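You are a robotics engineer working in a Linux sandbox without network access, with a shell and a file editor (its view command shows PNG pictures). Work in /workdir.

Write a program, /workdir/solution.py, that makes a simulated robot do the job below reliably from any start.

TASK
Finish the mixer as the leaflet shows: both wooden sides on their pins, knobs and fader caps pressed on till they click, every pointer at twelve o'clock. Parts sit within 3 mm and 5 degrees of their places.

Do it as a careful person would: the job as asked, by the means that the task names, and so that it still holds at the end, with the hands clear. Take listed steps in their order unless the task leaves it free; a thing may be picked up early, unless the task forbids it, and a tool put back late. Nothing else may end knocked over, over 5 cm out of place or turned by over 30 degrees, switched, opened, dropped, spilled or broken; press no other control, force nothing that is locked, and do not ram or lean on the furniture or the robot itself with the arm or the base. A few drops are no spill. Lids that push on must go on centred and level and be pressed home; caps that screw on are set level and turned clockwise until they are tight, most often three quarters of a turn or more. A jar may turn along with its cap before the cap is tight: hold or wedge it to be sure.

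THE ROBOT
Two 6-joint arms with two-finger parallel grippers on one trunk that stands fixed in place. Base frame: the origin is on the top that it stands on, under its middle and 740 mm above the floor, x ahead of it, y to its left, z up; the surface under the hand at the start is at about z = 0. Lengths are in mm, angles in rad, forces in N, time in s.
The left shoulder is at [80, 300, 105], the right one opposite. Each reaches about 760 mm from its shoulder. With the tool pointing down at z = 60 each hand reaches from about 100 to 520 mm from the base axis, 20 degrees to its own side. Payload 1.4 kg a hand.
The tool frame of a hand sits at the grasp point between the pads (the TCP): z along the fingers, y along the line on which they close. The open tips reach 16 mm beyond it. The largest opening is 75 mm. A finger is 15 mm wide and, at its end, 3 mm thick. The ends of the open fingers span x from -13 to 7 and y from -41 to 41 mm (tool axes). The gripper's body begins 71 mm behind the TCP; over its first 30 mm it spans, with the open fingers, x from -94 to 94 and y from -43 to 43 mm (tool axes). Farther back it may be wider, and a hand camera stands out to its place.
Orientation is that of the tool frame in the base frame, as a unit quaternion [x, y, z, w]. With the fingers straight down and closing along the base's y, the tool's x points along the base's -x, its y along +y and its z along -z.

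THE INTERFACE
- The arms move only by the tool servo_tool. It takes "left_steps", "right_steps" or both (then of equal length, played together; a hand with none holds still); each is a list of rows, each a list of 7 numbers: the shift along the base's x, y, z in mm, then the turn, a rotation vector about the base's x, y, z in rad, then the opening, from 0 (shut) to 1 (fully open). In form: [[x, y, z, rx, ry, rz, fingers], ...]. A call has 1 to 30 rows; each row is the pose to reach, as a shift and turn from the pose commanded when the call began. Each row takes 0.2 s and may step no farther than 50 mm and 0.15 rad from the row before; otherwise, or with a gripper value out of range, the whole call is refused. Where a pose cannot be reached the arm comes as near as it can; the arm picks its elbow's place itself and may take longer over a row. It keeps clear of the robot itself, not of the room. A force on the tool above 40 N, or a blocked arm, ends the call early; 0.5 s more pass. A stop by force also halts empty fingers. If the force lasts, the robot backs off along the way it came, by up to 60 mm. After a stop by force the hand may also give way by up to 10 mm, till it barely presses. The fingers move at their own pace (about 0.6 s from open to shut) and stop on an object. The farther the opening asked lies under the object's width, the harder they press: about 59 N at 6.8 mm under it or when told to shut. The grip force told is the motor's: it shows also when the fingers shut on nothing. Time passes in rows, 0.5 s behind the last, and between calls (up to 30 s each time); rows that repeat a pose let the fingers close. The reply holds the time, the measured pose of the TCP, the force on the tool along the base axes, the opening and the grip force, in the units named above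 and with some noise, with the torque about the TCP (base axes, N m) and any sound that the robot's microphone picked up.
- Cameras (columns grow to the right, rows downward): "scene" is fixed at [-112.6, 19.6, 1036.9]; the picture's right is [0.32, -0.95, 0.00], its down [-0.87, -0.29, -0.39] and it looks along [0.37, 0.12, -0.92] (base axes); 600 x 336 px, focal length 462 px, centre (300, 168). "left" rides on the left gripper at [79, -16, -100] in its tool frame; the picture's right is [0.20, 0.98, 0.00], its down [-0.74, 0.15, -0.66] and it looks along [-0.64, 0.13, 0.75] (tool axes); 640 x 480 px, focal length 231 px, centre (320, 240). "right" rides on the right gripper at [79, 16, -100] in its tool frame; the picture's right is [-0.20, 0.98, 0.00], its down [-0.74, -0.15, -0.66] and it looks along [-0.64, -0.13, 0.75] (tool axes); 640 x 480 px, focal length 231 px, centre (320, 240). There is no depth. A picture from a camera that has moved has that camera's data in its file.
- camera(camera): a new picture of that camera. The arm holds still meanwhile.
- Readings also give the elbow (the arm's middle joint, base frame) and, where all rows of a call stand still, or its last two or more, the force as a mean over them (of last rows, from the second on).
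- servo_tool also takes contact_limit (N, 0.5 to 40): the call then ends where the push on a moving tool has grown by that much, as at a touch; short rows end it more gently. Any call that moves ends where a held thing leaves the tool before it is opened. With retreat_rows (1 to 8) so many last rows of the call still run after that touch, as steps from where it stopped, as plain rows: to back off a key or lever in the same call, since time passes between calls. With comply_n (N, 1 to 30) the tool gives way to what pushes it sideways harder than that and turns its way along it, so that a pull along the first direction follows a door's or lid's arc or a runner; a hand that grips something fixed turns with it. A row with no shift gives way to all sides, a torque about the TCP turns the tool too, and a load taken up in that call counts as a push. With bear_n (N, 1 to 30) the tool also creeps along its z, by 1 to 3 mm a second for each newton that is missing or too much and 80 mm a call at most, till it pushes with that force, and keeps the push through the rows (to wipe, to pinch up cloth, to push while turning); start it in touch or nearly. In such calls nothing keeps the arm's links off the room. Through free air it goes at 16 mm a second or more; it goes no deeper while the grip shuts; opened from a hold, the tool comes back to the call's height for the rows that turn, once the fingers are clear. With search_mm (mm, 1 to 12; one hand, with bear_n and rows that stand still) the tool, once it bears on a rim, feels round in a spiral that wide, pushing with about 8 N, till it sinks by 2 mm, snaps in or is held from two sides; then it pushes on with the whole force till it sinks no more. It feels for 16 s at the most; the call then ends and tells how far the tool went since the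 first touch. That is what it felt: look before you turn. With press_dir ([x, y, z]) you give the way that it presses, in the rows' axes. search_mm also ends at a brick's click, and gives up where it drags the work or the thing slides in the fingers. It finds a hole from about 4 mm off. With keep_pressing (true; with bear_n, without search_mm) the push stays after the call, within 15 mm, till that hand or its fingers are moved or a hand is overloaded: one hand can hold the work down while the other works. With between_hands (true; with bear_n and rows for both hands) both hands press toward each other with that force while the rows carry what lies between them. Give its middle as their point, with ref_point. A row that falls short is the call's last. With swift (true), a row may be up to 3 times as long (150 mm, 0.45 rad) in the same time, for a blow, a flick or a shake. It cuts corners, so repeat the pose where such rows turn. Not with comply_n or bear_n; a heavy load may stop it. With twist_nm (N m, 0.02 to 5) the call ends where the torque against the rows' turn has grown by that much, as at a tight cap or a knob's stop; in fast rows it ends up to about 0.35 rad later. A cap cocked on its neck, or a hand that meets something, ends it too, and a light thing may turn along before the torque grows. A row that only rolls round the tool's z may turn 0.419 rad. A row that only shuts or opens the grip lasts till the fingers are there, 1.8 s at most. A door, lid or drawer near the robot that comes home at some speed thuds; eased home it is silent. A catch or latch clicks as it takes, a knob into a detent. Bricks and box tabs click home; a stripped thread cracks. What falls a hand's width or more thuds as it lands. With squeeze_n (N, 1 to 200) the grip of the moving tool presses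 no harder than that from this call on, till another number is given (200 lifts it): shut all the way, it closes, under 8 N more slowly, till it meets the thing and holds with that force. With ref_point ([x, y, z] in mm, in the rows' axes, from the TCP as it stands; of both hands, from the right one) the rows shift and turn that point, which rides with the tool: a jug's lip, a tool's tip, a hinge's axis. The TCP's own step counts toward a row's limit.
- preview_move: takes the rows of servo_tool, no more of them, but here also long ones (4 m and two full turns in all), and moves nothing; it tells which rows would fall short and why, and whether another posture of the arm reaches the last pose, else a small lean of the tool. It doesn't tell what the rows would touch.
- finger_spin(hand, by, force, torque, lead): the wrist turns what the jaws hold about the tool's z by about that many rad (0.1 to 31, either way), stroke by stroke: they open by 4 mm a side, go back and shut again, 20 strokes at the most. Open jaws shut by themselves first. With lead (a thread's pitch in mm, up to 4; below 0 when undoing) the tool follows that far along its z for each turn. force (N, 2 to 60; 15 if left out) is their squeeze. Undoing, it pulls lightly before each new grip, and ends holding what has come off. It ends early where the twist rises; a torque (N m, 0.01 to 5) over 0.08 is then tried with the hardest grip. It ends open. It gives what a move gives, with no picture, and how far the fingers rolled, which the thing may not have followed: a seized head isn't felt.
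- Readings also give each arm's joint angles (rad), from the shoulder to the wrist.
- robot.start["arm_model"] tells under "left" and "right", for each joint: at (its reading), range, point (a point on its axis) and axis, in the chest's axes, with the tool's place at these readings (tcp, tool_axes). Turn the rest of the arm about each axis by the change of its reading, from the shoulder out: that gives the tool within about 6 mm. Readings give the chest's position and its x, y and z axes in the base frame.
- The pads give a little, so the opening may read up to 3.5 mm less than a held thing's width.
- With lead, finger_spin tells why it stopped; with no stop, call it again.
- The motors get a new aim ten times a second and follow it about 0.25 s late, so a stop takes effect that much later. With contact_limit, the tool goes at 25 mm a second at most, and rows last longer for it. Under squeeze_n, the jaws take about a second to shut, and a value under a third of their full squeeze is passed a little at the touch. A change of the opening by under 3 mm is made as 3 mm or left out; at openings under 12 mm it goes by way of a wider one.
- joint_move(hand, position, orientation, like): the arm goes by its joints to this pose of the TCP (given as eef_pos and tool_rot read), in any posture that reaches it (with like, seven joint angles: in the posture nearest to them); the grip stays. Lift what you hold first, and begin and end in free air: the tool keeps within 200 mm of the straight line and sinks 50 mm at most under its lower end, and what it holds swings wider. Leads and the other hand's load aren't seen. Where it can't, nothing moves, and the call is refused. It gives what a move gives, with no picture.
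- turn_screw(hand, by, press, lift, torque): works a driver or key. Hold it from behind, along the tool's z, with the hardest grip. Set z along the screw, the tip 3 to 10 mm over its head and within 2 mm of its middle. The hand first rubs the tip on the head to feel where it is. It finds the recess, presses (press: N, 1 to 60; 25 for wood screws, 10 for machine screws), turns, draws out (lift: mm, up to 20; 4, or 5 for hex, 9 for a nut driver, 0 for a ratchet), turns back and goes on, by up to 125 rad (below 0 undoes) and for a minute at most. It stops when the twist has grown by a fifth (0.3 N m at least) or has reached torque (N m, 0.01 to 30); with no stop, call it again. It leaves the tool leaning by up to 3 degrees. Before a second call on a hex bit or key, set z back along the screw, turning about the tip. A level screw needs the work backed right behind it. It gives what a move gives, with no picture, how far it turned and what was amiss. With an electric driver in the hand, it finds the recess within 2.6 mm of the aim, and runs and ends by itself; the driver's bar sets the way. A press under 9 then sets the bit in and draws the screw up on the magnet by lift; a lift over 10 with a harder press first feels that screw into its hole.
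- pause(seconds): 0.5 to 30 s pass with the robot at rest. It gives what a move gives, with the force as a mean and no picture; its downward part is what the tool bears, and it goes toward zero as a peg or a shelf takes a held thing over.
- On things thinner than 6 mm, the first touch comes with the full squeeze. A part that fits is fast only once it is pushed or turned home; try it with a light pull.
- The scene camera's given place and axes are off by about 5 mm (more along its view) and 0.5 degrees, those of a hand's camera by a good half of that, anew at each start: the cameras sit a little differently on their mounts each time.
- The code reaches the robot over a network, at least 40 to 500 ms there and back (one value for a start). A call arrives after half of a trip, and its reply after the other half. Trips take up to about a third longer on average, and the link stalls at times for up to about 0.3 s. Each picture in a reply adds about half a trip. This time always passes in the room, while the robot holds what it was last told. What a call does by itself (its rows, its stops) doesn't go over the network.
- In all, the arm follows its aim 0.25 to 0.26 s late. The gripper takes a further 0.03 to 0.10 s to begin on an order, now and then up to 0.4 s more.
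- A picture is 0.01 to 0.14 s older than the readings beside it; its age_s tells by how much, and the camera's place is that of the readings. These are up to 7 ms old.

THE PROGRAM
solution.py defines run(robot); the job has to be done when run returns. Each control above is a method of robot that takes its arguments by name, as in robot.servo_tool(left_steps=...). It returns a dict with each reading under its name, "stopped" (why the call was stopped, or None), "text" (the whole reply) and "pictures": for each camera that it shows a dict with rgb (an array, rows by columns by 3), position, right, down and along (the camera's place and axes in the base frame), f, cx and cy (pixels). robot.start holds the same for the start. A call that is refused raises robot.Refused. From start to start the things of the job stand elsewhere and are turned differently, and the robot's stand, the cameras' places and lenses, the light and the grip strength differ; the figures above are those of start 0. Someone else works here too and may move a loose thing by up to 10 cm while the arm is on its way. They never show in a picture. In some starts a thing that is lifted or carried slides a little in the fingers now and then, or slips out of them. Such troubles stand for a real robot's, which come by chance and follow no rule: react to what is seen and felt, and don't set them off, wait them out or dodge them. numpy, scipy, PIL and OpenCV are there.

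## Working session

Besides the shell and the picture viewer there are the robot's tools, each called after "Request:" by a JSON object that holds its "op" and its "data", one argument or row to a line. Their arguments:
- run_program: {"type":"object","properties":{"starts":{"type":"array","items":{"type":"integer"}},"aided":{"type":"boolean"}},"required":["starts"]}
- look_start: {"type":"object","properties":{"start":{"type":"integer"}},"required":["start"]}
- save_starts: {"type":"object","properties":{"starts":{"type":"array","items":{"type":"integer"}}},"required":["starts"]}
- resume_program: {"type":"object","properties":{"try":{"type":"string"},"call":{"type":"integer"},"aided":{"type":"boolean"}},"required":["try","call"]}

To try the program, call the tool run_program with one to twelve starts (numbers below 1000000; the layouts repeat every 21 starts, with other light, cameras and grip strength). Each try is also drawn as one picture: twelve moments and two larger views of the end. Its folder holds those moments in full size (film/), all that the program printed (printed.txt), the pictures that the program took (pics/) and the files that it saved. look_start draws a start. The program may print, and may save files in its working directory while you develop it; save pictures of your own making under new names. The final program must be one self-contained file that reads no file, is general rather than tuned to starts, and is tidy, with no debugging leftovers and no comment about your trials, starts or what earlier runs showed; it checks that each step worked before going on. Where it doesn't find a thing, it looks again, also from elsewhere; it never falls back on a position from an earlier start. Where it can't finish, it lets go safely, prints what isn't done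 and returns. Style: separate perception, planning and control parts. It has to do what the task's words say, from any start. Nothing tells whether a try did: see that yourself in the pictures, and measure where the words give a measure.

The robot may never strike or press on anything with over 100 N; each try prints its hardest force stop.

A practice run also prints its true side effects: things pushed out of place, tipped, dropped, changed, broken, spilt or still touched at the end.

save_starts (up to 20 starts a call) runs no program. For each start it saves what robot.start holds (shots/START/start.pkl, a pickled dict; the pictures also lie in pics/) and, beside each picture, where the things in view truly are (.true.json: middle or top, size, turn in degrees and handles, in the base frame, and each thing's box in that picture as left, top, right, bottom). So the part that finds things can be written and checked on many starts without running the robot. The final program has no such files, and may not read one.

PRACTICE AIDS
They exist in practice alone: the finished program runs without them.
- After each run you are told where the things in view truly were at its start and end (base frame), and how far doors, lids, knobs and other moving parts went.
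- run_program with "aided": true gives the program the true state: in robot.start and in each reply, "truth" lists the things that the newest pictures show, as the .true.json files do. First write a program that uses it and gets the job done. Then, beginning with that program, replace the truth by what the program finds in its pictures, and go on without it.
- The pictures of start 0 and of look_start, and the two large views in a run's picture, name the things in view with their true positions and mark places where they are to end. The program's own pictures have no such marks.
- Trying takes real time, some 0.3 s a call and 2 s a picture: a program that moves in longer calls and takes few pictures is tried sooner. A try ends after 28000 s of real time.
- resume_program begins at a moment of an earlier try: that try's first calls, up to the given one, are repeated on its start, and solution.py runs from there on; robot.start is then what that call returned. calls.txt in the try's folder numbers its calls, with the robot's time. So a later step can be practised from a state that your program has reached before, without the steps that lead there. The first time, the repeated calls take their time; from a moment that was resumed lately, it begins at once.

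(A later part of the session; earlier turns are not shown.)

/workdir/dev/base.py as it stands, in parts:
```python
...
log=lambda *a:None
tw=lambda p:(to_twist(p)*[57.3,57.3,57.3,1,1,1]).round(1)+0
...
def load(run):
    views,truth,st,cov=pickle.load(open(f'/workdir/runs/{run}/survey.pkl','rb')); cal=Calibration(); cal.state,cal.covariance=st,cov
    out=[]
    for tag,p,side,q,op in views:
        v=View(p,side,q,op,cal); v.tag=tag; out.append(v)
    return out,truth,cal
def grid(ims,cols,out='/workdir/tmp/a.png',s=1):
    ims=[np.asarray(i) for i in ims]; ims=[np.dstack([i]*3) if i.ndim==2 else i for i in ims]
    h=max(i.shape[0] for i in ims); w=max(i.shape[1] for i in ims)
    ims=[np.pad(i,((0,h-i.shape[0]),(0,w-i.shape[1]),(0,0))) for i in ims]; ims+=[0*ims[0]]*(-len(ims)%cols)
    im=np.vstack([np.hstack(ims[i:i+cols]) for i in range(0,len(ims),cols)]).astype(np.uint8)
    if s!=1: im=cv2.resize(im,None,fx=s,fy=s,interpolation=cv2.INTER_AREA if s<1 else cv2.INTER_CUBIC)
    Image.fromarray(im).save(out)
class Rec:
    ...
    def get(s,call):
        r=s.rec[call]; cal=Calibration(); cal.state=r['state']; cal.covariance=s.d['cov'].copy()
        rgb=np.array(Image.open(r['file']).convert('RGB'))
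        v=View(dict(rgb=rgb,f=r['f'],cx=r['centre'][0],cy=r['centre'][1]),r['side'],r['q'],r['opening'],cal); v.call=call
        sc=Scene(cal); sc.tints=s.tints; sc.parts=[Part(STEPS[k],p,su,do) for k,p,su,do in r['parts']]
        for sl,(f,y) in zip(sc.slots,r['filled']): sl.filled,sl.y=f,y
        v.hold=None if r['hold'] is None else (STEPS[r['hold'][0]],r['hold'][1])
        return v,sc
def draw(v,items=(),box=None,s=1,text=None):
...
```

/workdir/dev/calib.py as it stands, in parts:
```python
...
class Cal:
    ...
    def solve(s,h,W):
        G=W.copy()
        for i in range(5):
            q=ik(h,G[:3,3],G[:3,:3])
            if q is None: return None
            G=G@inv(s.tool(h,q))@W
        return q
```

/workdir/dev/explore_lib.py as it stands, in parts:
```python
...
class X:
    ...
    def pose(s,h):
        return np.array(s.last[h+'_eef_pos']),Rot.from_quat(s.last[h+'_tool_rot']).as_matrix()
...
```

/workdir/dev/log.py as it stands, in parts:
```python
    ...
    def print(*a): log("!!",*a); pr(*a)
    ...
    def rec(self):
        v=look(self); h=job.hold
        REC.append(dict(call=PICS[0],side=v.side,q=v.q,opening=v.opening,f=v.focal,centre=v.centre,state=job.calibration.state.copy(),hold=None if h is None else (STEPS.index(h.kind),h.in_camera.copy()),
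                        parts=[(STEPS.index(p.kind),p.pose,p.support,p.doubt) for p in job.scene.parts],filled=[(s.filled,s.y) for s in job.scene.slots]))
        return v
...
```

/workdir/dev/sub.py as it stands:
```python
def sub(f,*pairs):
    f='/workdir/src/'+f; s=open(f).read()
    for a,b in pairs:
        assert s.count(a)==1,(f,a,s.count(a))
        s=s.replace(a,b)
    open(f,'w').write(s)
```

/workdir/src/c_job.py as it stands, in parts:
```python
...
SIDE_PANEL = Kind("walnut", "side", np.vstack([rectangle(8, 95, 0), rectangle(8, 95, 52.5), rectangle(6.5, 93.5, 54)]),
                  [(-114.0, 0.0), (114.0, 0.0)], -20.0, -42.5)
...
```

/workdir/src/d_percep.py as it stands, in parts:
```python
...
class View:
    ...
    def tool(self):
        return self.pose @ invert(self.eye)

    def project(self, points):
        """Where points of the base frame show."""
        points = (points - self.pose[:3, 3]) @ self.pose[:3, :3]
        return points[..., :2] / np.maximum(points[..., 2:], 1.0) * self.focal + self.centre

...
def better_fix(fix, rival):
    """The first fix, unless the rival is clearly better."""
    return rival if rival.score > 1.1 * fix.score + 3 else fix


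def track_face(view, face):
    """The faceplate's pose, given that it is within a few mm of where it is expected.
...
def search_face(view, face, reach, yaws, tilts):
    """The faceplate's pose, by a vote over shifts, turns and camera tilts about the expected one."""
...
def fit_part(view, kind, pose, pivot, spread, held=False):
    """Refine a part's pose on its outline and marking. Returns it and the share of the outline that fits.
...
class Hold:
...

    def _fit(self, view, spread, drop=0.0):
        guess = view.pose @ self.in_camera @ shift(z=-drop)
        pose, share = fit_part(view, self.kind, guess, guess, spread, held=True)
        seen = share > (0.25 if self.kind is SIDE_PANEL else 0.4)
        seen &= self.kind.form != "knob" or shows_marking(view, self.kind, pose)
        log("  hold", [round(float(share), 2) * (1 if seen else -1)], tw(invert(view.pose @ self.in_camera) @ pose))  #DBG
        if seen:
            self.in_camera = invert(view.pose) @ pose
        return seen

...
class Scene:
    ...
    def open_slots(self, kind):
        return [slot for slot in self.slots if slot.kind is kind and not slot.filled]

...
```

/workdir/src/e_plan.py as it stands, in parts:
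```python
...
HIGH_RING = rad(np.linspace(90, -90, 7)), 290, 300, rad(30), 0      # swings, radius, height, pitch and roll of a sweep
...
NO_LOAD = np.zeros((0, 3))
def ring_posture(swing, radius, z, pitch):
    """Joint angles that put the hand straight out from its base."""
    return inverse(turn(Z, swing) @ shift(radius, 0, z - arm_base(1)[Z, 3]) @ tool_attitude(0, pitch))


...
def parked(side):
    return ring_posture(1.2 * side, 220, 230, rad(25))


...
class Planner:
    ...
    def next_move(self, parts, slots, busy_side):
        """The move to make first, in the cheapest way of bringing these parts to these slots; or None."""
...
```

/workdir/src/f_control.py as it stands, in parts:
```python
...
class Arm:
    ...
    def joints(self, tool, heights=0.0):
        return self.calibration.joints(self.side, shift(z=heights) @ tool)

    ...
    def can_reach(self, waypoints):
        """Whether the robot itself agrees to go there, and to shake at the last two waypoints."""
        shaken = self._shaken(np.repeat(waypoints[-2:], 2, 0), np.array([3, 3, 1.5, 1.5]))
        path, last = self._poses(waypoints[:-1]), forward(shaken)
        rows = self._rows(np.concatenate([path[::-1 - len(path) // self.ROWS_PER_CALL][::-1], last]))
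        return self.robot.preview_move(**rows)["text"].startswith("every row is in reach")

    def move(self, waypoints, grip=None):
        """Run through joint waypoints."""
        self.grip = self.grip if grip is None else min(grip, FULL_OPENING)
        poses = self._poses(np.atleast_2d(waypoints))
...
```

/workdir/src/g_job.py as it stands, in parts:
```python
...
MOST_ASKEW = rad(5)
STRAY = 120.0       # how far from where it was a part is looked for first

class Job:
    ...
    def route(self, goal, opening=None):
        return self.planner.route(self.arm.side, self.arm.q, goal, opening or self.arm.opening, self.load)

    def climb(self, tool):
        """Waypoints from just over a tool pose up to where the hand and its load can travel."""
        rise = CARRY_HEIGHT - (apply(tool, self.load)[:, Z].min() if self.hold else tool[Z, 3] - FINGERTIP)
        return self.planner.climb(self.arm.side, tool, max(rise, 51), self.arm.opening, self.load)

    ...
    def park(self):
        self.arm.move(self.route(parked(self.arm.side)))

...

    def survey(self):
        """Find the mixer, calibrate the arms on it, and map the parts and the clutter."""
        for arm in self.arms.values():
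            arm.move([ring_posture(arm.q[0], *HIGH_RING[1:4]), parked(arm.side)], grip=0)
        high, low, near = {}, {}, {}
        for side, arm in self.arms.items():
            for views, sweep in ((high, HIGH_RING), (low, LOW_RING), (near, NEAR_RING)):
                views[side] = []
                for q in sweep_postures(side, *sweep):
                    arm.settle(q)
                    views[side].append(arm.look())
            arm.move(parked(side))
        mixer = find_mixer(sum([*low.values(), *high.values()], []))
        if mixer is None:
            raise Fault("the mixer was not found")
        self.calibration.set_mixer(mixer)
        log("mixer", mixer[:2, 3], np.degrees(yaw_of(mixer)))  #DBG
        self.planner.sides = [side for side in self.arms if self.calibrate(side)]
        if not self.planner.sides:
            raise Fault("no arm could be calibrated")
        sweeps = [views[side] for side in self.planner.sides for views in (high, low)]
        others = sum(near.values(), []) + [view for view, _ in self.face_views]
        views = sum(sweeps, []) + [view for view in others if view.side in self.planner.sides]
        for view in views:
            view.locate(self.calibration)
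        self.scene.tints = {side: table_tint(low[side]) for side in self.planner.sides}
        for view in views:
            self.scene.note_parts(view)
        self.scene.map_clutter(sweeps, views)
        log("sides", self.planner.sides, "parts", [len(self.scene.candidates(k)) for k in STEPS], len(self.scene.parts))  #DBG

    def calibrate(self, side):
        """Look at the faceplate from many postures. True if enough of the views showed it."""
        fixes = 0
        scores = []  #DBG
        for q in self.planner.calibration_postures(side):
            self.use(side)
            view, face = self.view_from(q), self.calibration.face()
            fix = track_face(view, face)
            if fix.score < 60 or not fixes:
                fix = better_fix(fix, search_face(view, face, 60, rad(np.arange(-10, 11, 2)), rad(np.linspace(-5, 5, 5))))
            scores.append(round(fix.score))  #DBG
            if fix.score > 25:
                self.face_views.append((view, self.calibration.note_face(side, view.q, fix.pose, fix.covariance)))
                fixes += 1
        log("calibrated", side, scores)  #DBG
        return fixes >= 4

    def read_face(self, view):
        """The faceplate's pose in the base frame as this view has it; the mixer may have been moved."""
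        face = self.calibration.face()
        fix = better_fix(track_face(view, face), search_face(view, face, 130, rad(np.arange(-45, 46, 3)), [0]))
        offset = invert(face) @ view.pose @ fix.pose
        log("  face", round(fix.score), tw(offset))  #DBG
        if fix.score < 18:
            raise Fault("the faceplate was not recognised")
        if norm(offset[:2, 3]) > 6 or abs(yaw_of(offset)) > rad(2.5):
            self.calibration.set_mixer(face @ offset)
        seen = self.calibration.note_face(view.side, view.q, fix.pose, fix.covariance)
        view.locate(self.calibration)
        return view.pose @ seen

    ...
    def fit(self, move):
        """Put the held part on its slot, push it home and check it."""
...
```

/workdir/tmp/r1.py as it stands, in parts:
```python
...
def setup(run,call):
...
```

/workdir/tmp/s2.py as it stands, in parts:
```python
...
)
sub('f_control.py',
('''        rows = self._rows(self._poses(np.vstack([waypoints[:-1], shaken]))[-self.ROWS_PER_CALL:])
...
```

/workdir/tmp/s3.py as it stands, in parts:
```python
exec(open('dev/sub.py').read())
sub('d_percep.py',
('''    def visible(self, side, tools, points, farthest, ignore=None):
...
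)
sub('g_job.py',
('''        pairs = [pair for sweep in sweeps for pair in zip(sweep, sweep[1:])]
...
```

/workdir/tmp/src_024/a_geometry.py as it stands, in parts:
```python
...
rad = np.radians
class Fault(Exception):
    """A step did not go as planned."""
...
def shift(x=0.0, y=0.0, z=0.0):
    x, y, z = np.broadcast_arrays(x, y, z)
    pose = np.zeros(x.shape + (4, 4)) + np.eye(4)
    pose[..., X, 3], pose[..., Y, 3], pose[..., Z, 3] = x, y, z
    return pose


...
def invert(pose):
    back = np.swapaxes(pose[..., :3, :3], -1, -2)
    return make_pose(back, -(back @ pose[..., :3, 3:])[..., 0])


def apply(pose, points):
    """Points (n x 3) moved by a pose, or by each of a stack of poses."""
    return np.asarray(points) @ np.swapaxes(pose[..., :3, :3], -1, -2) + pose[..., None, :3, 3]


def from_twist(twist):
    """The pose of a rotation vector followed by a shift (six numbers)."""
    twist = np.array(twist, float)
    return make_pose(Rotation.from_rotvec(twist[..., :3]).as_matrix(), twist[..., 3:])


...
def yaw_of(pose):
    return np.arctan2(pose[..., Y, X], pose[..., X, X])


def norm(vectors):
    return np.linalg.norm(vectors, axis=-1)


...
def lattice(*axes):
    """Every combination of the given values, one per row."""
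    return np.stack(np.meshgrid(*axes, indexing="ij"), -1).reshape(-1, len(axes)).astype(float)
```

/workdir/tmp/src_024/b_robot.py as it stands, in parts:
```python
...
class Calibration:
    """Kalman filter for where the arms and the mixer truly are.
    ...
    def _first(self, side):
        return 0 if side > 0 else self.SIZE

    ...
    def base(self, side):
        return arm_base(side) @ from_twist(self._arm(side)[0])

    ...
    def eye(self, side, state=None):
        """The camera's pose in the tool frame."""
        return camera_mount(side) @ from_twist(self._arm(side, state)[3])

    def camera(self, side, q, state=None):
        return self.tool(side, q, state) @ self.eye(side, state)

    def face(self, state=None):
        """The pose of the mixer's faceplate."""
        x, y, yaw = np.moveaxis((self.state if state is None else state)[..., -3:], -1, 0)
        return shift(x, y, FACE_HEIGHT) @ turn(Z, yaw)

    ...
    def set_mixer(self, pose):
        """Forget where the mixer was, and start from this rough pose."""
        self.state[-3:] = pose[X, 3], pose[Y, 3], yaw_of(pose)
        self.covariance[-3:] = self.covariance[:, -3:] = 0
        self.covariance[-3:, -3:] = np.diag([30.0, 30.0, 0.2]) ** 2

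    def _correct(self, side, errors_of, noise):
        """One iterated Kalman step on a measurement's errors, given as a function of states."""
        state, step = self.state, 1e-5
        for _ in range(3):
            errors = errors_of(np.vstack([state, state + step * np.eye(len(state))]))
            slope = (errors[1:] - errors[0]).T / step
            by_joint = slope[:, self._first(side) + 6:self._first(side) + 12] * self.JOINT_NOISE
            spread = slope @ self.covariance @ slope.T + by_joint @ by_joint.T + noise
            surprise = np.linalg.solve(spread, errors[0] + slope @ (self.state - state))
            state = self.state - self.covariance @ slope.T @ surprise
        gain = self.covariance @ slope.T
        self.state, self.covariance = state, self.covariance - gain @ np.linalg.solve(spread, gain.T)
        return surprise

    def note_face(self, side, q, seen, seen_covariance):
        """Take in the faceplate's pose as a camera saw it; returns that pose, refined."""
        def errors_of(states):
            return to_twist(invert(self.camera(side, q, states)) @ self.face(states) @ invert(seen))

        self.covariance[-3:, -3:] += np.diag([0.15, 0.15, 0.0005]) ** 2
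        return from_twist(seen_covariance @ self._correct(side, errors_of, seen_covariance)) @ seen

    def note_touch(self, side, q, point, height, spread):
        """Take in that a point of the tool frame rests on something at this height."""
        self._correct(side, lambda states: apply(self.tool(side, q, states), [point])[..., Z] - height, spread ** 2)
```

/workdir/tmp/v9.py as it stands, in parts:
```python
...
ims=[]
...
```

```bash
cd /workdir; sed -n '/^129 walnut/,/^180 wal/p' runs/030_start60/log.txt | cut -c1-130 | grep -v 'engage' | head -30; cat tmp/v9.py; cat tmp/v7.py; python3 - <<'E'
exec(open('/workdir/dev/base.py').read())
R=Rec('030_start60'); ims=[]
for c in [c for c in R.rec if 129<c<160][:6]:
    v,sc=R.get(c); it=[]
    if v.hold: it=[(v.hold[0],v.pose@v.hold[1],(0,255,0))]
    else: it=[(p.kind,p.pose,(0,255,0)) for p in sc.parts if p.kind is SIDE_PANEL]
    v.rgb=np.uint8(255*(v.rgb/255)**.6)
    ims.append(draw(v,it))
grid(ims[:4],2)
E
```

```text
129 walnut side L at [337. 131.] pitch 0 open 34 cost 2.3 slot -114  359.8
133   recognise []
133   recognise [0.8 0.8 0.8 0.8 0.7 0.8 0.8 0.8 0.8 0.8 0.7 0.7 0.7 0.7 0.6 0.6 0.7 0.8]
133   hover [ 0.   0.   0.7 -2.  -4.9  0. ]
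134   -> L at [332. 134.] pitch 0 open 34 cost 1.8 slot -114 
136   recognise []
136   recognise [0.5 0.5 0.5 0.5 0.5 0.5 0.5 0.5 0.5 0.5 0.5 0.4 0.5 0.5 0.4 0.5 0.5 0.5]
136   close 1 [ 0.   0.  -0.2 -0.2 -0.9  0. ]
137   down [ 0.2 -0.2 -0.1 -0.4 -0.5 -2.5] h 2.5
138   grip 15.3
140   hold [0.36] [ 0.   0.2 -0.4 -0.1 -1.7  0. ]
143   face 148 [-0.2 -0.1 -0.1  0.3 -0.6  0.1]
143   hold [0.39] [ 0.   0.   0.4  0.2 -0.1  0. ]
143   lined up [-0.2 -0.2 -0.4 -1.  -0.7  1.5]
154   face 147 [-0.3  0.  -0.1  0.4 -1.1 -0.2]
154   hold [0.43] [0.  0.  0.4 0.1 0.  0. ]
154   lined up [ 0.   0.  -0.5 -0.3  0.   0.1]
165   face 149 [-0.1  0.   0.1  0.2 -0.4 -0.3]
165   hold [0.44] [0.  0.  0.2 0.1 0.  0. ]
165   lined up [-0.1 -0.1 -0.2 -0.7  0.2  0.2]
174 !! walnut side: it would not go on
178   put down [180. -40.] 2.8
180 walnut side L at [180. -40.] pitch 0 open 34 cost 1.9 slot -114  524.8
exec(open('/workdir/dev/base.py').read())
ims=[]
for a in sys.argv[1:]:
    run,cs=a.split(':'); R=Rec(run)
    for c in map(int,cs.split(',')):
        c=min(R.rec,key=lambda k:abs(k-c)); v,sc=R.get(c)
        k,p=v.hold[0],v.pose@v.hold[1]; x,y=v.project(p[None,:3,3])[0]
        ims.append(draw(v,[(k,p,(255,0,255))],(x,y-10,55),3))
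grid(ims,4)
exec(open('/workdir/dev/base.py').read())
ims=[]
for a in sys.argv[1:]:
    run,cs=a.split(':'); R=Rec(run)
    for c in map(int,cs.split(',')):
        c=min(R.rec,key=lambda k:abs(k-c)); v,sc=R.get(c); it=[(p.kind,p.pose,(0,255,0)) for p in sc.loose()]
        if v.hold: it=[(v.hold[0],v.pose@v.hold[1],(255,0,255))]
        ims.append(draw(v,it))
grid(ims,3 if len(ims)>4 else 2)
```

View /workdir/tmp/a.png

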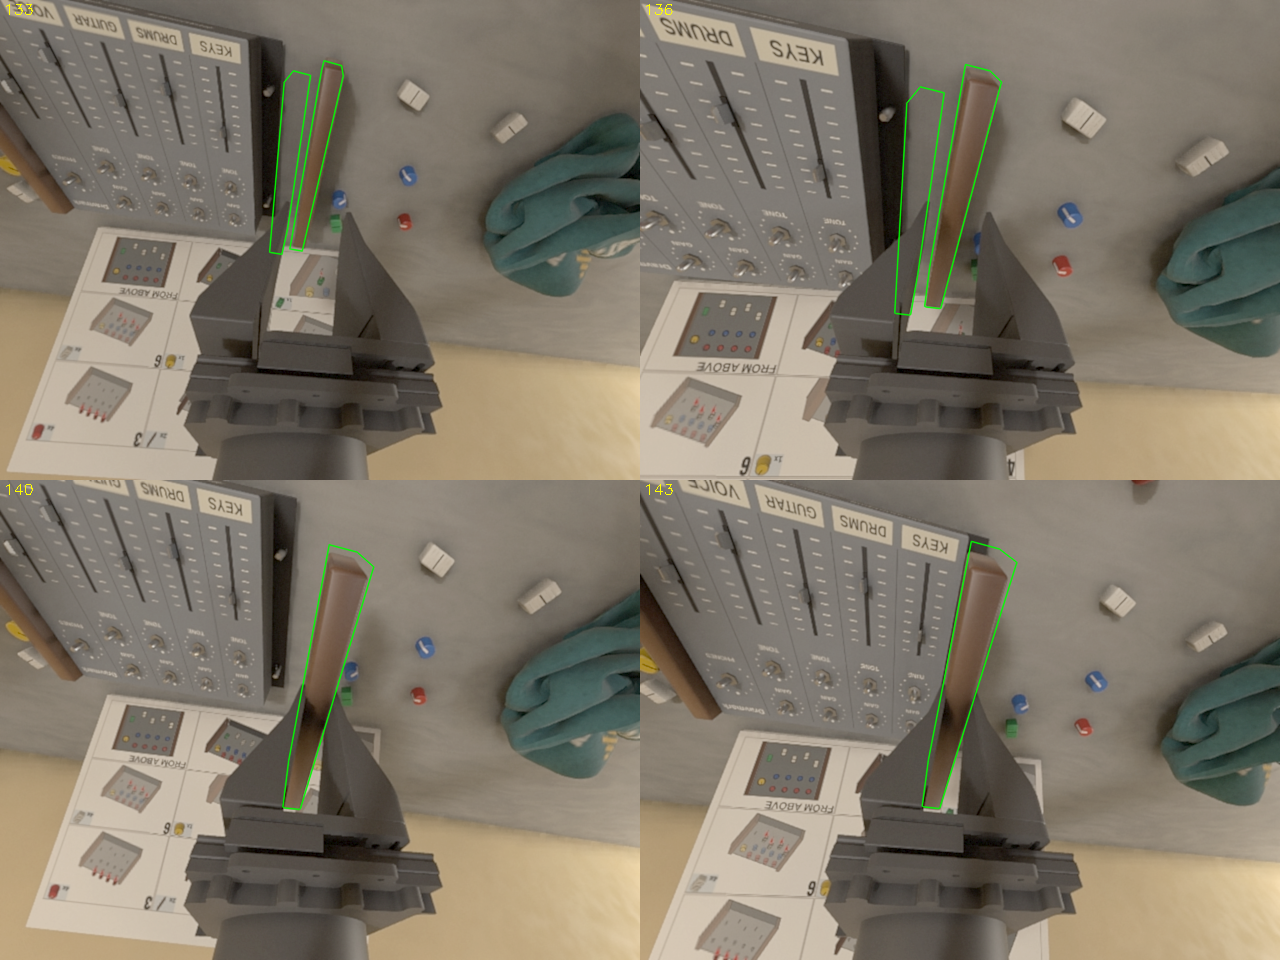

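```bash
cd /workdir; sed -n '/^143   lined/,/^174/p' runs/030_start60/log.txt | grep engage | cut -c1-80 | head -24;  python3 - <<'E'
exec(open('/workdir/dev/base.py').read())
R=Rec('030_start60'); ims=[]
for c in [c for c in R.rec if 139<c<200]:
    v,sc=R.get(c)
    if not v.hold: continue
    k,p=v.hold[0],v.pose@v.hold[1]
    v.rgb=np.uint8(255*(v.rgb/255)**.6)
    e=v.project(apply(p,[[0,95,35],[0,-95,35]])); e=e[e[:,1].argmin()]
    im=draw(v,[(k,p,(0,255,0))],(*e,40),4)
    ims.append(im)
grid(ims[:8],4)
E
```

```text
145   engage [0. 0.] -0.1 [0. 0.] [0.7 0.7]
146   engage [0. 0.] -0.4 [0.4 0.4] [-0.8  1.1]
147   engage [1.5 0. ] -0.2 [-0.   1.1] [-0.1  0.8]
148   engage [-1.5  0. ] 0.1 [-0.1  1.5] [ 1.3 -0.7]
149   engage [0.8 1.3] -0.3 [0.7 1.1] [-0.6 -1. ]
150   engage [-0.8 -1.3] -0.0 [0.3 0.5] [1.  0.3]
151   engage [-0.7  1.3] -0.3 [0.9 0.7] [-0.6  0.7]
152   engage [ 0.8 -1.3] -0.6 [0.5 1.1] [0.  0.7]
156   engage [0. 0.] -0.1 [0. 0.] [0.5 0.4]
157   engage [0. 0.] 0.2 [0.3 0.2] [1.8 0.3]
158   engage [2.2 0. ] -0.3 [1.4 0.4] [-0.6 -0.7]
159   engage [-2.2  0. ] -0.2 [1.1 0. ] [ 0.6 -0.2]
160   engage [1.1 1.9] -0.5 [ 1.4 -0.1] [-0.2  0.2]
161   engage [-1.1 -1.9] -0.4 [1.3 0. ] [-0.4  1. ]
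162   engage [-1.1  1.9] -0.3 [1.1 0.6] [ 0.3 -0.2]
163   engage [ 1.1 -1.9] -0.2 [1.3 0.5] [0.4 0.9]
167   engage [0. 0.] -0.0 [0. 0.] [0.6 1.4]
168   engage [0. 0.] 0.1 [0.4 0.8] [ 0.5 -0.3]
169   engage [1.5 0. ] -0.0 [0.7 0.6] [-0.4  0.1]
170   engage [-1.5  0. ] -0.1 [0.5 0.7] [ 0.5 -0.4]
171   engage [0.8 1.3] 0.1 [0.8 0.5] [ 0.4 -0.7]
172   engage [-0.8 -1.3] -0.0 [1. 0.] [0.6 1.2]
173   engage [-0.7  1.3] 0.0 [1.4 0.8] [0.1 0.5]
174   engage [ 0.8 -1.3] -0.2 [1.4 1.1] [-1.5  0.2]
```

View /workdir/tmp/a.png

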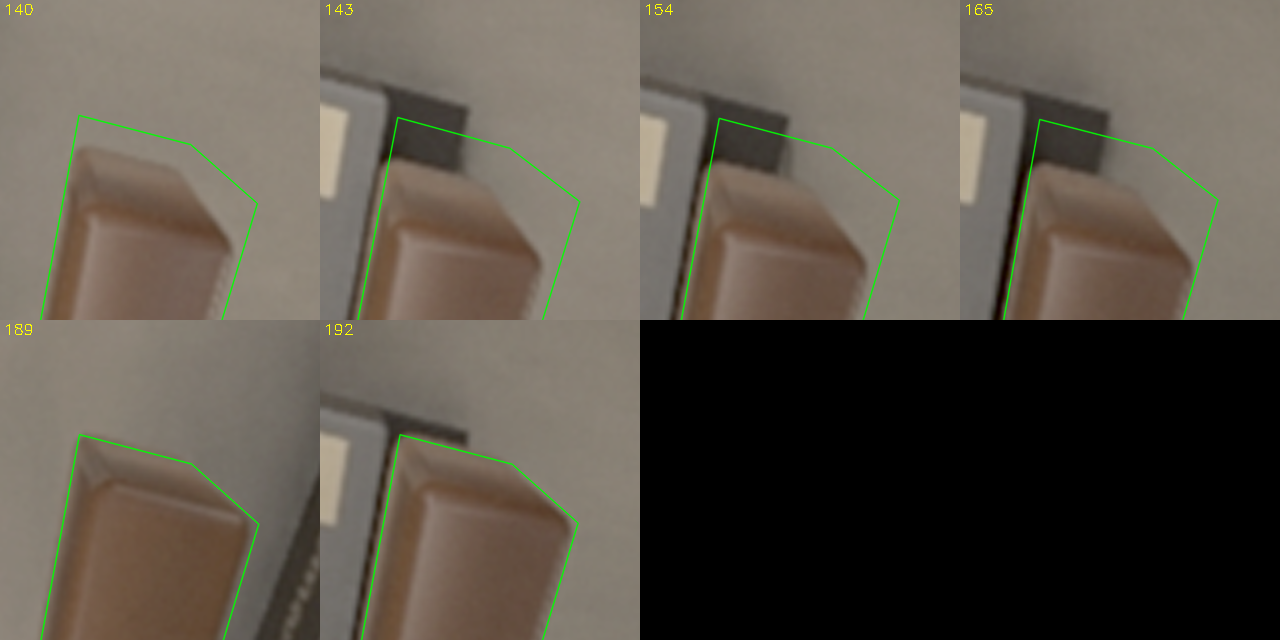

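```bash
cd /workdir; cat > tmp/h1.py <<'E'
exec(open('/workdir/dev/base.py').read())
for a in sys.argv[1:]:
  run,cs=a.split(':'); R=Rec(run)
  for c in map(int,cs.split(',')):
    c=min(R.rec,key=lambda k:abs(k-c)); v,sc=R.get(c); k,p=v.hold[0],v.pose@v.hold[1]; out=[]
    for dy,dz in lattice([0,-6,6,-12,12],[0,-6,-12]):
        g=p@shift(y=dy,z=dz); q,s=fit_part(v,k,g,g,[0.03,0.003,0.02,1.5,4,3],held=True); out.append((round(s,2),tw(invert(p)@q)))
    out.sort(key=lambda o:-o[0]); print(run,c,*out[:4])
E
python3 tmp/h1.py 030_start60:140,143,154,189,192; grep -n -B12 -A3 'caught on' runs/029_start52/log.txt | grep hold; grep -h -A8 'walnut side . at' runs/029_start52/log.txt | head -3; grep -h 'hold \[' runs/029_start52/log.txt | head -9
```

```text
030_start60 140 (np.float64(0.74), array([ -1.2,   0. ,   0.6,  -1.9,   4. , -12.5])) (np.float64(0.67), array([-1.1,  0.1,  0.4, -1.5,  4. , -9.4])) (np.float64(0.57), array([-0.7,  0.2,  0.2, -1.3,  4.3, -7.7])) (np.float64(0.53), array([  0. ,   0. ,   0.4,  -1.7,  -0.8, -11.7]))
030_start60 143 (np.float64(0.66), array([-1. , -0.2,  0.8, -0.5,  4.8, -5.3])) (np.float64(0.64), array([-0.9, -0.1,  0.7, -0.4,  4.7, -3.9])) (np.float64(0.61), array([-0.8,  0. ,  0.7, -0.3,  4.6, -2.9])) (np.float64(0.58), array([-2.8,  0.3,  1.6,  1.1, -3.5,  2.4]))
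030_start60 154 (np.float64(0.65), array([-1.5, -0.1,  0.7, -0.2,  4.6, -1.8])) (np.float64(0.61), array([-1.4,  0. ,  0.6, -0.1,  4.6, -0.7])) (np.float64(0.58), array([-2. ,  0.3,  1.2,  1.4, -2.6,  5.2])) (np.float64(0.58), array([-0.3,  0.4,  1. ,  1.5,  4.1,  6.3]))
030_start60 189 (np.float64(0.84), array([ 0.5, -0.1, -0.1,  0. , -0.1, -2.8])) (np.float64(0.8), array([ 0.4, -0.1, -0.1, -0.1, -0.1, -3.6])) (np.float64(0.78), array([ 0.3, -0.1,  0. , -0.3, -0.1, -4.4])) (np.float64(0.56), array([-0.6, -0.1,  0.1, -0.4,  4.7, -4.6]))
030_start60 192 (np.float64(0.68), array([-0.9,  0. ,  0.3,  0.3, -0.6,  1. ])) (np.float64(0.67), array([-0.9, -0.1,  0.3,  0.2, -0.5,  0.1])) (np.float64(0.63), array([-0.7, -0.1,  0.5, -0.2, -0.3, -3.1])) (np.float64(0.43), array([ 0.3, -0.1,  0.3,  0. , 11.4, -1.6]))
32-141   hold [0.62] [ 0.   0.  -0.4  0.1  1.2  0. ]
34-144   hold [0.26] [ 0.   0.   0.2  0.2 -0.2  0. ]
38-147   hold [0.26] [ 0.   0.  -0.1  0.2  0.   0. ]
42-150   hold [0.26] [0.  0.  0.  0.1 0.2 0. ]
105 walnut side R at [ 344. -175.] pitch 0 open 34 cost 0.2 slot 114  270.9
108   recognise [0.8 0.8 0.9 0.9 0.8 0.8 0.9 0.9 0.8 0.8 0.6 0.5 0.8 0.8 0.5 0.5 0.6 0.6]
108   hover [ 0.   0.  -1.5  2.1 -2.5  0. ]
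115   hold [0.8] [ 0.  -0.2  0.1  0.3  0.5  0. ]
118   hold [0.84] [ 0.  -0.1  0.   0.   0.   0. ]
141   hold [0.62] [ 0.   0.  -0.4  0.1  1.2  0. ]
144   hold [0.26] [ 0.   0.   0.2  0.2 -0.2  0. ]
147   hold [0.26] [ 0.   0.  -0.1  0.2  0.   0. ]
150   hold [0.26] [0.  0.  0.  0.1 0.2 0. ]
166   hold [0.64] [ 0.1 -0.2 -0.2  0.2  0.   0. ]
169   hold [0.53] [0.  0.  0.4 0.3 0.4 0. ]
191   hold [0.89] [ 0.   0.   1.5  0.6 -0.3  0. ]
```

```bash
cd /workdir; cat > tmp/c2.py <<'E'
exec(open('/workdir/dev/base.py').read())
import os
out={}
for d in sorted(glob.glob('runs/0[23]*_start*/rec.pkl')):
    run=d.split('/')[1]
    if run[:3] not in ('024','029','030'): continue
    R=Rec(run); F=[]
    for c in sorted(R.rec):
        r=R.rec[c]
        if r['parts']: break
        if abs(r['state'][-3:]).sum()==0: continue
        v,sc=R.get(c); f=sc.calibration.face()
        if not F: start=f
        fix=track_face(v,f)
        if fix.score<60 or not F or F[-1][0]!=v.side: fix=better_fix(fix,search_face(v,f,60,rad(np.arange(-10,11,2)),rad(np.linspace(-5,5,5))))
        if fix.score>25: F.append((v.side,v.q,fix.pose,fix.covariance))
    out[run]=(start,F)
pickle.dump(out,open('tmp/fixes.pkl','wb'))
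E
time python3 tmp/c2.py; cat > tmp/c3.py <<'E'
exec(open('/workdir/dev/base.py').read())
D=pickle.load(open('tmp/fixes.pkl','rb'))
def _correct(self, side, errors_of, noise):
        state, step = self.state, 1e-5
        for _ in range(3):
            errors = errors_of(np.vstack([state, state + step * np.eye(len(state))]))
            slope = (errors[1:] - errors[0]).T / step
            by_joint = slope[:, self._first(side) + 6:self._first(side) + 12] * self.JOINT_NOISE
            spread = slope @ self.covariance @ slope.T + by_joint @ by_joint.T + noise
            inn=errors[0] + slope @ (self.state - state)
            surprise = np.linalg.solve(spread, inn)
            state = self.state - self.covariance @ slope.T @ surprise
        gain = self.covariance @ slope.T
        self.state, self.covariance = state, self.covariance - gain @ np.linalg.solve(spread, gain.T)
        self.chi.append(inn@surprise)
        return surprise
Calibration._correct=_correct
for run,(start,F) in D.items():
    c=Calibration(); c.chi=[]; c.set_mixer(start)
    for f in F: c.note_face(*f)
    print(run,np.round(c.chi).astype(int),round(sum(c.chi)))
E
python3 tmp/c3.py
```

```text
024_start44 [1 1 3 4 2 3 3 2 4 4 3 3 5 2] 39
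024_start45 [ 1  3  7  1  2  3 10  2  1  2  3  9  7  1] 53
024_start46 [2 5 3 9 1 8 3 3 5 1 1 8 4 3] 55
024_start48 [1 0 2 3 6 1 4 1 5 4 4 2 4 4] 41
024_start49 [2 6 5 3 4 2 1 1 4 2 1 3 4 2] 41
024_start50 [1 7 5 3 2 1 1 5 4 4 2 3 3 3] 45
024_start52 [5 3 1 2 4 6 3 1 3 3 2 2 4 2] 40
024_start53 [2 5 3 6 2 3 1 9 5 2 2 5 5 4] 53
024_start54 [ 3  7  4  1  2  2  2  7  6  6 12  3] 56
024_start56 [ 3  4  1  3  7  5 17  4  5  1  1  5  3  6] 65
024_start57 [ 1  3  3  0  6  4  4  1  3  5  2  4 10  1] 47
024_start59 [2 9 1 3 2 1 2 4 3 4 1 3 2 2] 38
029_start44 [1 2 1 5 1 8 1 2 3 2 2 5 2 2] 35
029_start50 [1 7 3 2 2 1 4 5 3 5 3 1 5 2] 43
029_start52 [5 3 2 2 7 5 2 2 3 4 1 2 1 3] 42
029_start54 [2 6 8 2 3 2 5 7 6 6 9 4] 60
030_start60 [6 2 2 6 6 6 3 5 2 4 1 2 2 4] 51
030_start61 [ 3  1  1  1  4  2  0  7  4 11  4  7  6  4] 56
030_start62 [ 0  5  5  2  2  8  1 10  6  3  2  6] 50
030_start63 [ 1  2  3  2  3  4  4  8  4  7  3  4 42  9] 96
030_start64 [ 3  1  2  1  2  8  4 12  9  7 13  7  5  5] 80
030_start65 [ 1  2  9  1  2  3  5  2  1  2 10  1  2  3] 44
030_start66 [ 1  4  4  2  4 16  8  2  2  1  3  2  3  1] 53
030_start67 [ 3  4  9 10  2  2  4  3  3  1  1  2  5  2] 50
030_start68 [2 2 3 3 2 3 4 1 8 2 0 5 2 9] 48
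030_start69 [1 1 5 2 1 1 1 1 2 0 3 6 1 7] 32
030_start70 [   2  137  171  193 1165  674  370   51   38   35   29   27   16    9] 2916
030_start71 [1 7 2 3 2 2 0 5 3 6 3 3 2 2] 41
real	1m18.596s
user	1m17.981s
sys	0m0.291s
```

```bash
cd /workdir; cat > tmp/r2.py <<'E'
exec(open('/workdir/tmp/r1.py').read())
R,v,sc,pl=setup('030_start62',414)
part=min(sc.parts,key=lambda p:norm(p.pose[:2,3]-[157,243])); slot=sc.open_slots(part.kind)[0]
print(v.q)
for i in range(5):
    m=pl.next_move([part],[slot],1); tool=part.pose@m.grasp
    d=pl.climb(1,tool,105-(tool[Z,3]-16),42,NO_LOAD)[::-1]
    w=np.array(pl.route(1,v.q,d[0],m.opening,NO_LOAD)+d[1:]+[sc.calibration.joints(m.side,tool)])
    print(m.side,m.cost,m.place is not None,np.degrees(np.arcsin(-m.grasp[Z,X])));print(w); pl.setbacks.append((m.side,tool))
E
python3 tmp/r2.py; tail -5 runs/030_start62/calls.txt | cut -c1-400
```

```text
[-0.17 -0.54  2.22  1.48  0.    1.05]
1 1.204308165527916 False 7.016709298534876e-15
[[-0.16 -0.54  2.22  1.47 -0.    1.04]
 [-0.19 -0.48  2.36  1.35  0.02  1.07]
 [-0.16 -0.53  2.54  1.15 -0.    1.04]
 [-0.16 -0.5   2.63  1.03 -0.    1.04]]
1 4.69 False 12.000000000000007
[[-0.56 -0.23  1.76  1.3  -0.   -1.7 ]
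 [-0.56 -0.73  2.28  1.48 -0.21 -1.7 ]
 [-0.55 -0.61  2.39  1.39 -0.22 -1.71]
 [-0.56 -0.6   2.54  1.23 -0.22 -1.7 ]
 [-0.56 -0.58  2.63  1.11 -0.22 -1.7 ]]
1 11.575191899833047 False -11.999999999999995
[[ 0.05 -0.43  2.22  1.49 -0.16  0.82]
 [ 0.05 -0.42  2.37  1.33 -0.16  0.82]
 [ 0.05 -0.38  2.51  1.16 -0.16  0.82]
 [ 0.05 -0.33  2.59  1.03 -0.16  0.82]]
-1 12.256655364528887 False -23.999999999999993
[[-0.56 -0.21  2.08  1.49  0.03 -0.12]
 [-0.56  0.01  2.14  1.42  0.02 -0.13]
 [-0.56  0.08  2.24  1.25  0.02 -0.13]
 [ 1.23  1.06  0.76  1.11  0.39 -1.94]]
1 13.717087769462278 False 12.000000000000007
[[-0.44 -0.6   2.22  1.49  0.2   1.32]
 [-0.45 -0.54  2.36  1.37  0.21  1.33]
 [-0.45 -0.61  2.54  1.18  0.2   1.33]
 [-0.45 -0.59  2.64  1.07  0.2   1.33]]
411 1027.5 s servo_tool
412 1032.7 s servo_tool
413 1038.0 s servo_tool
414 1038.3 s camera
415 1041.0 s preview_move
```

```bash
cd /workdir; rm -rf tmp/src_030; cp -r src tmp/src_030; cat dev/sub.py; python3 - <<'E'
exec(open('dev/sub.py').read())
sub('b_robot.py',
('''        """One iterated Kalman step on a measurement's errors, given as a function of states."""''',
 '''        """One iterated Kalman step on a measurement's errors, given as a function of states.

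        Returns the new state and covariance, and what was unexpected: as it is, and weighted.
        """'''),
('''            surprise = np.linalg.solve(spread, errors[0] + slope @ (self.state - state))
            state = self.state - self.covariance @ slope.T @ surprise
        gain = self.covariance @ slope.T
        self.state, self.covariance = state, self.covariance - gain @ np.linalg.solve(spread, gain.T)
        return surprise
''','''            surprise = errors[0] + slope @ (self.state - state)
            weighted, gain = np.linalg.solve(spread, surprise), self.covariance @ slope.T
            state = self.state - gain @ weighted
        return state, self.covariance - gain @ np.linalg.solve(spread, gain.T), surprise, weighted
'''),
('''        """Take in the faceplate's pose as a camera saw it; returns that pose, refined."""''',
 '''        """Take in the faceplate's pose as a camera saw it; returns that pose, refined. It may have been moved."""'''),
('''        return from_twist(seen_covariance @ self._correct(side, errors_of, seen_covariance)) @ seen
''','''        offset = invert(self.face()) @ self.camera(side, q) @ seen
        *_, surprise, weighted = self._correct(side, errors_of, seen_covariance)
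        if surprise @ weighted > 60 and (norm(offset[:2, 3]) > 6 or abs(yaw_of(offset)) > rad(2.5)):
            log("  mixer moved", tw(offset), round(surprise @ weighted))  #DBG
            self.set_mixer(self.face() @ offset)
        self.state, self.covariance, _, weighted = self._correct(side, errors_of, seen_covariance)
        return from_twist(seen_covariance @ weighted) @ seen
'''),
('''        self._correct(side, lambda states: apply(self.tool(side, q, states), [point])[..., Z] - height, spread ** 2)
''','''        def errors_of(states):
            return apply(self.tool(side, q, states), [point])[..., Z] - height

        self.state, self.covariance, *_ = self._correct(side, errors_of, spread ** 2)
'''))
sub('f_control.py',
('''        return self.robot.preview_move(**rows)["text"].startswith("every row is in reach")
''','''        try:
            return self.robot.preview_move(**rows)["text"].startswith("every row is in reach")
        except self.robot.Refused:
            return False
'''))
sub('g_job.py',
('''        if norm(offset[:2, 3]) > 6 or abs(yaw_of(offset)) > rad(2.5):
            self.calibration.set_mixer(face @ offset)
''',''),
('''        offset = invert(face) @ view.pose @ fix.pose
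        log("  face", round(fix.score), tw(offset))  #DBG
''','''        log("  face", round(fix.score), tw(invert(face) @ view.pose @ fix.pose))  #DBG
'''),
('''                fix = better_fix(fix, search_face(view, face, 60, rad(np.arange(-10, 11, 2)), rad(np.linspace(-5, 5, 5))))
''','''                fix = better_fix(fix, search_face(view, face, 60, rad(np.arange(-10, 11, 2)), rad(np.linspace(-5, 5, 5))))
            if fix.score < 60:
                fix = better_fix(fix, search_face(view, face, *MIXER_MOVE, rad([-3, 0, 3])))
'''),
('''search_face(view, face, 130, rad(np.arange(-45, 46, 3)), [0])''','''search_face(view, face, *MIXER_MOVE, [0])'''),
('''STRAY = 120.0 ''','''MIXER_MOVE = 130, rad(np.arange(-45, 46, 3))        # how far someone may shift and turn the mixer
STRAY = 120.0 '''),
('''    def survey(self):
        """Find the mixer, calibrate the arms on it, and map the parts and the clutter."""
        for arm in self.arms.values():
            arm.move([ring_posture(arm.q[0], *HIGH_RING[1:4]), parked(arm.side)], grip=0)
        high, low, near = {}, {}, {}
''','''    def sweep(self):
        """Look all round from both parked arms. Returns the high, low and near views of each."""
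        high, low, near = {}, {}, {}
'''),
('''            arm.move(parked(side))
        mixer = find''','''            arm.move(parked(side))
        return high, low, near

    def survey(self):
        """Find the mixer, calibrate the arms on it, and map the parts and the clutter."""
        for arm in self.arms.values():
            arm.move([ring_posture(arm.q[0], *HIGH_RING[1:4]), parked(arm.side)], grip=0)
        high, low, near = self.sweep()
        mixer = find'''),
('''            raise Fault("no arm could be calibrated")
''','''            raise Fault("no arm could be calibrated")
        if norm((self.calibration.face() - mixer)[:2, 3]) > 35:     # it has been moved since the sweep
            log("sweeping again")  #DBG
            self.park()
            high, low, near = self.sweep()
'''))
sub('d_percep.py',
('''    def _fit(self, view, spread, drop=0.0):
        guess = view.pose @ self.in_camera @ shift(z=-drop)
        pose, share = fit_part(view, self.kind, guess, guess, spread, held=True)
''','''    def _fit(self, view, spread, drop=0.0):
        slides = [0, 5, -5, 10, -10] if self.kind is SIDE_PANEL else [0]
        guesses = view.pose @ self.in_camera @ shift(0, slides, -drop)
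        fits = [fit_part(view, self.kind, guess, guess, spread, held=True) for guess in guesses]
        best = max(share for _, share in fits)
        pose, share = next(fit for fit in fits if fit[1] > best - 0.1)
'''))
E
cat > tmp/c3.py <<'E'
exec(open('/workdir/dev/base.py').read())
D=pickle.load(open('tmp/fixes.pkl','rb'))
for run,(start,F) in D.items():
    c=Calibration(); c.set_mixer(start); log=lambda *a:print('   ',*a)
    for f in F: c.note_face(*f)
    print(run,c.state[-3:]*[1,1,57.3],round(norm((c.face()-start)[:2,3])))
E
python3 tmp/c3.py
cat > tmp/h2.py <<'E'
exec(open('/workdir/dev/base.py').read())
for d in sorted(glob.glob('runs/0[23]*_start*/rec.pkl')):
    run=d.split('/')[1]
    if run[:3] not in ('029','030'): continue
    R=Rec(run); out=[]; last=None
    for c in R.rec:
        if R.rec[c]['hold'] is None or R.rec[c]['hold'][0]!=0: last=None; continue
        v,sc=R.get(c); k,p=v.hold[0],v.pose@v.hold[1]
        spread=[0.003, 0.003, 0.02, 1.5, 4, 0.01] if last is None else [0.001, 0.001, 0.01, 0.2, 2, 0.01]; last=c
        fits=[fit_part(v,k,g,g,spread,held=True) for g in p@shift(0,[0,5,-5,10,-10],0)]; best=max(s for _,s in fits)
        q,s=next(f for f in fits if f[1]>best-0.1); d=(invert(fits[0][0])@q)[1,3]
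        out.append(f'{c}:{fits[0][1]:.2f}'+(f'->{s:.2f}@{d:.1f}' if s!=fits[0][1] else ''))
    print(run,*out)
E
python3 tmp/h2.py
```

```text
def sub(f,*pairs):
    f='/workdir/src/'+f; s=open(f).read()
    for a,b in pairs:
        assert s.count(a)==1,(f,a,s.count(a))
        s=s.replace(a,b)
    open(f,'w').write(s)
024_start44 [ 321.7  -134.18  -88.98] 6
024_start45 [251.04 264.94 -92.37] 7
024_start46 [266.23 367.68  -0.48] 22
024_start48 [ 287.07 -208.82  176.77] 5
024_start49 [272.48  -7.39 -92.12] 23
024_start50 [334.69 -30.44 -95.15] 15
024_start52 [328.31  -9.55 -92.49] 7
024_start53 [ 359.07 -120.74  -87.43] 31
024_start54 [ 324.79 -117.95  -85.14] 38
024_start56 [294.7   64.58   2.95] 20
024_start57 [ 313.03 -154.26  -85.66] 6
024_start59 [351.38  22.49 -89.53] 26
029_start44 [ 322.82 -132.67  -88.8 ] 7
029_start50 [334.65 -30.05 -95.26] 15
029_start52 [328.29  -9.24 -92.54] 7
029_start54 [ 324.65 -118.05  -85.1 ] 22
030_start60 [327.08 -30.12 -91.  ] 26
030_start61 [ 335.69 -124.93  -85.14] 13
030_start62 [194.37 -24.07   0.49] 6
030_start63 [365.17  88.33 -87.79] 20
030_start64 [319.56  11.69 -92.43] 20
030_start65 [ 322.16 -134.21  -89.08] 3
030_start66 [249.93 266.15 -92.12] 17
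030_start67 [265.85 366.62  -0.48] 29
030_start68 [316.53 -21.11 173.86] 17
030_start69 [ 287.34 -209.16  176.74] 2
      mixer moved [ -1.5   2.   -2.  -15.7  23.4  -0.4] 137
030_start70 [301.02   3.47 -92.87] 26
030_start71 [334.78 -29.96 -95.25] 13
029_start44 115:0.70 118:0.76 140:0.75 143:0.55
029_start50 115:0.53 118:0.68 148:0.64 151:0.62
029_start52 115:0.80 118:0.84 141:0.62 144:0.27 147:0.29 150:0.26 166:0.64 169:0.53
029_start54 115:0.32 118:0.47 141:0.39 144:0.43
030_start60 114:0.56 117:0.75 140:0.36 143:0.39 154:0.43->0.53@4.7 165:0.44->0.54@4.8 189:0.76 192:0.61
030_start61 115:0.71 118:0.72 139:0.86 142:0.86
030_start62 115:0.27->0.46@2.1 119:0.35 145:0.56 148:0.80
030_start63 116:0.62 119:0.62 142:0.54 145:0.63
030_start64 117:0.63 120:0.69 142:0.66 145:0.78
030_start65 116:0.67 119:0.69 121:0.69 142:0.75 145:0.56
030_start66 119:0.60 122:0.51 143:0.40->0.55@0.9 146:0.44
030_start67 119:0.74 123:0.64 157:0.72 160:0.60
030_start68 116:0.73 119:0.51 158:0.77 161:0.37
030_start69 118:0.65 121:0.67 143:0.84 146:0.84
030_start70 113:0.09->0.31@-6.4 122:0.63 125:0.79 149:0.57 152:0.54 154:0.61
030_start71 115:0.64 118:0.60 141:0.55 144:0.51
```

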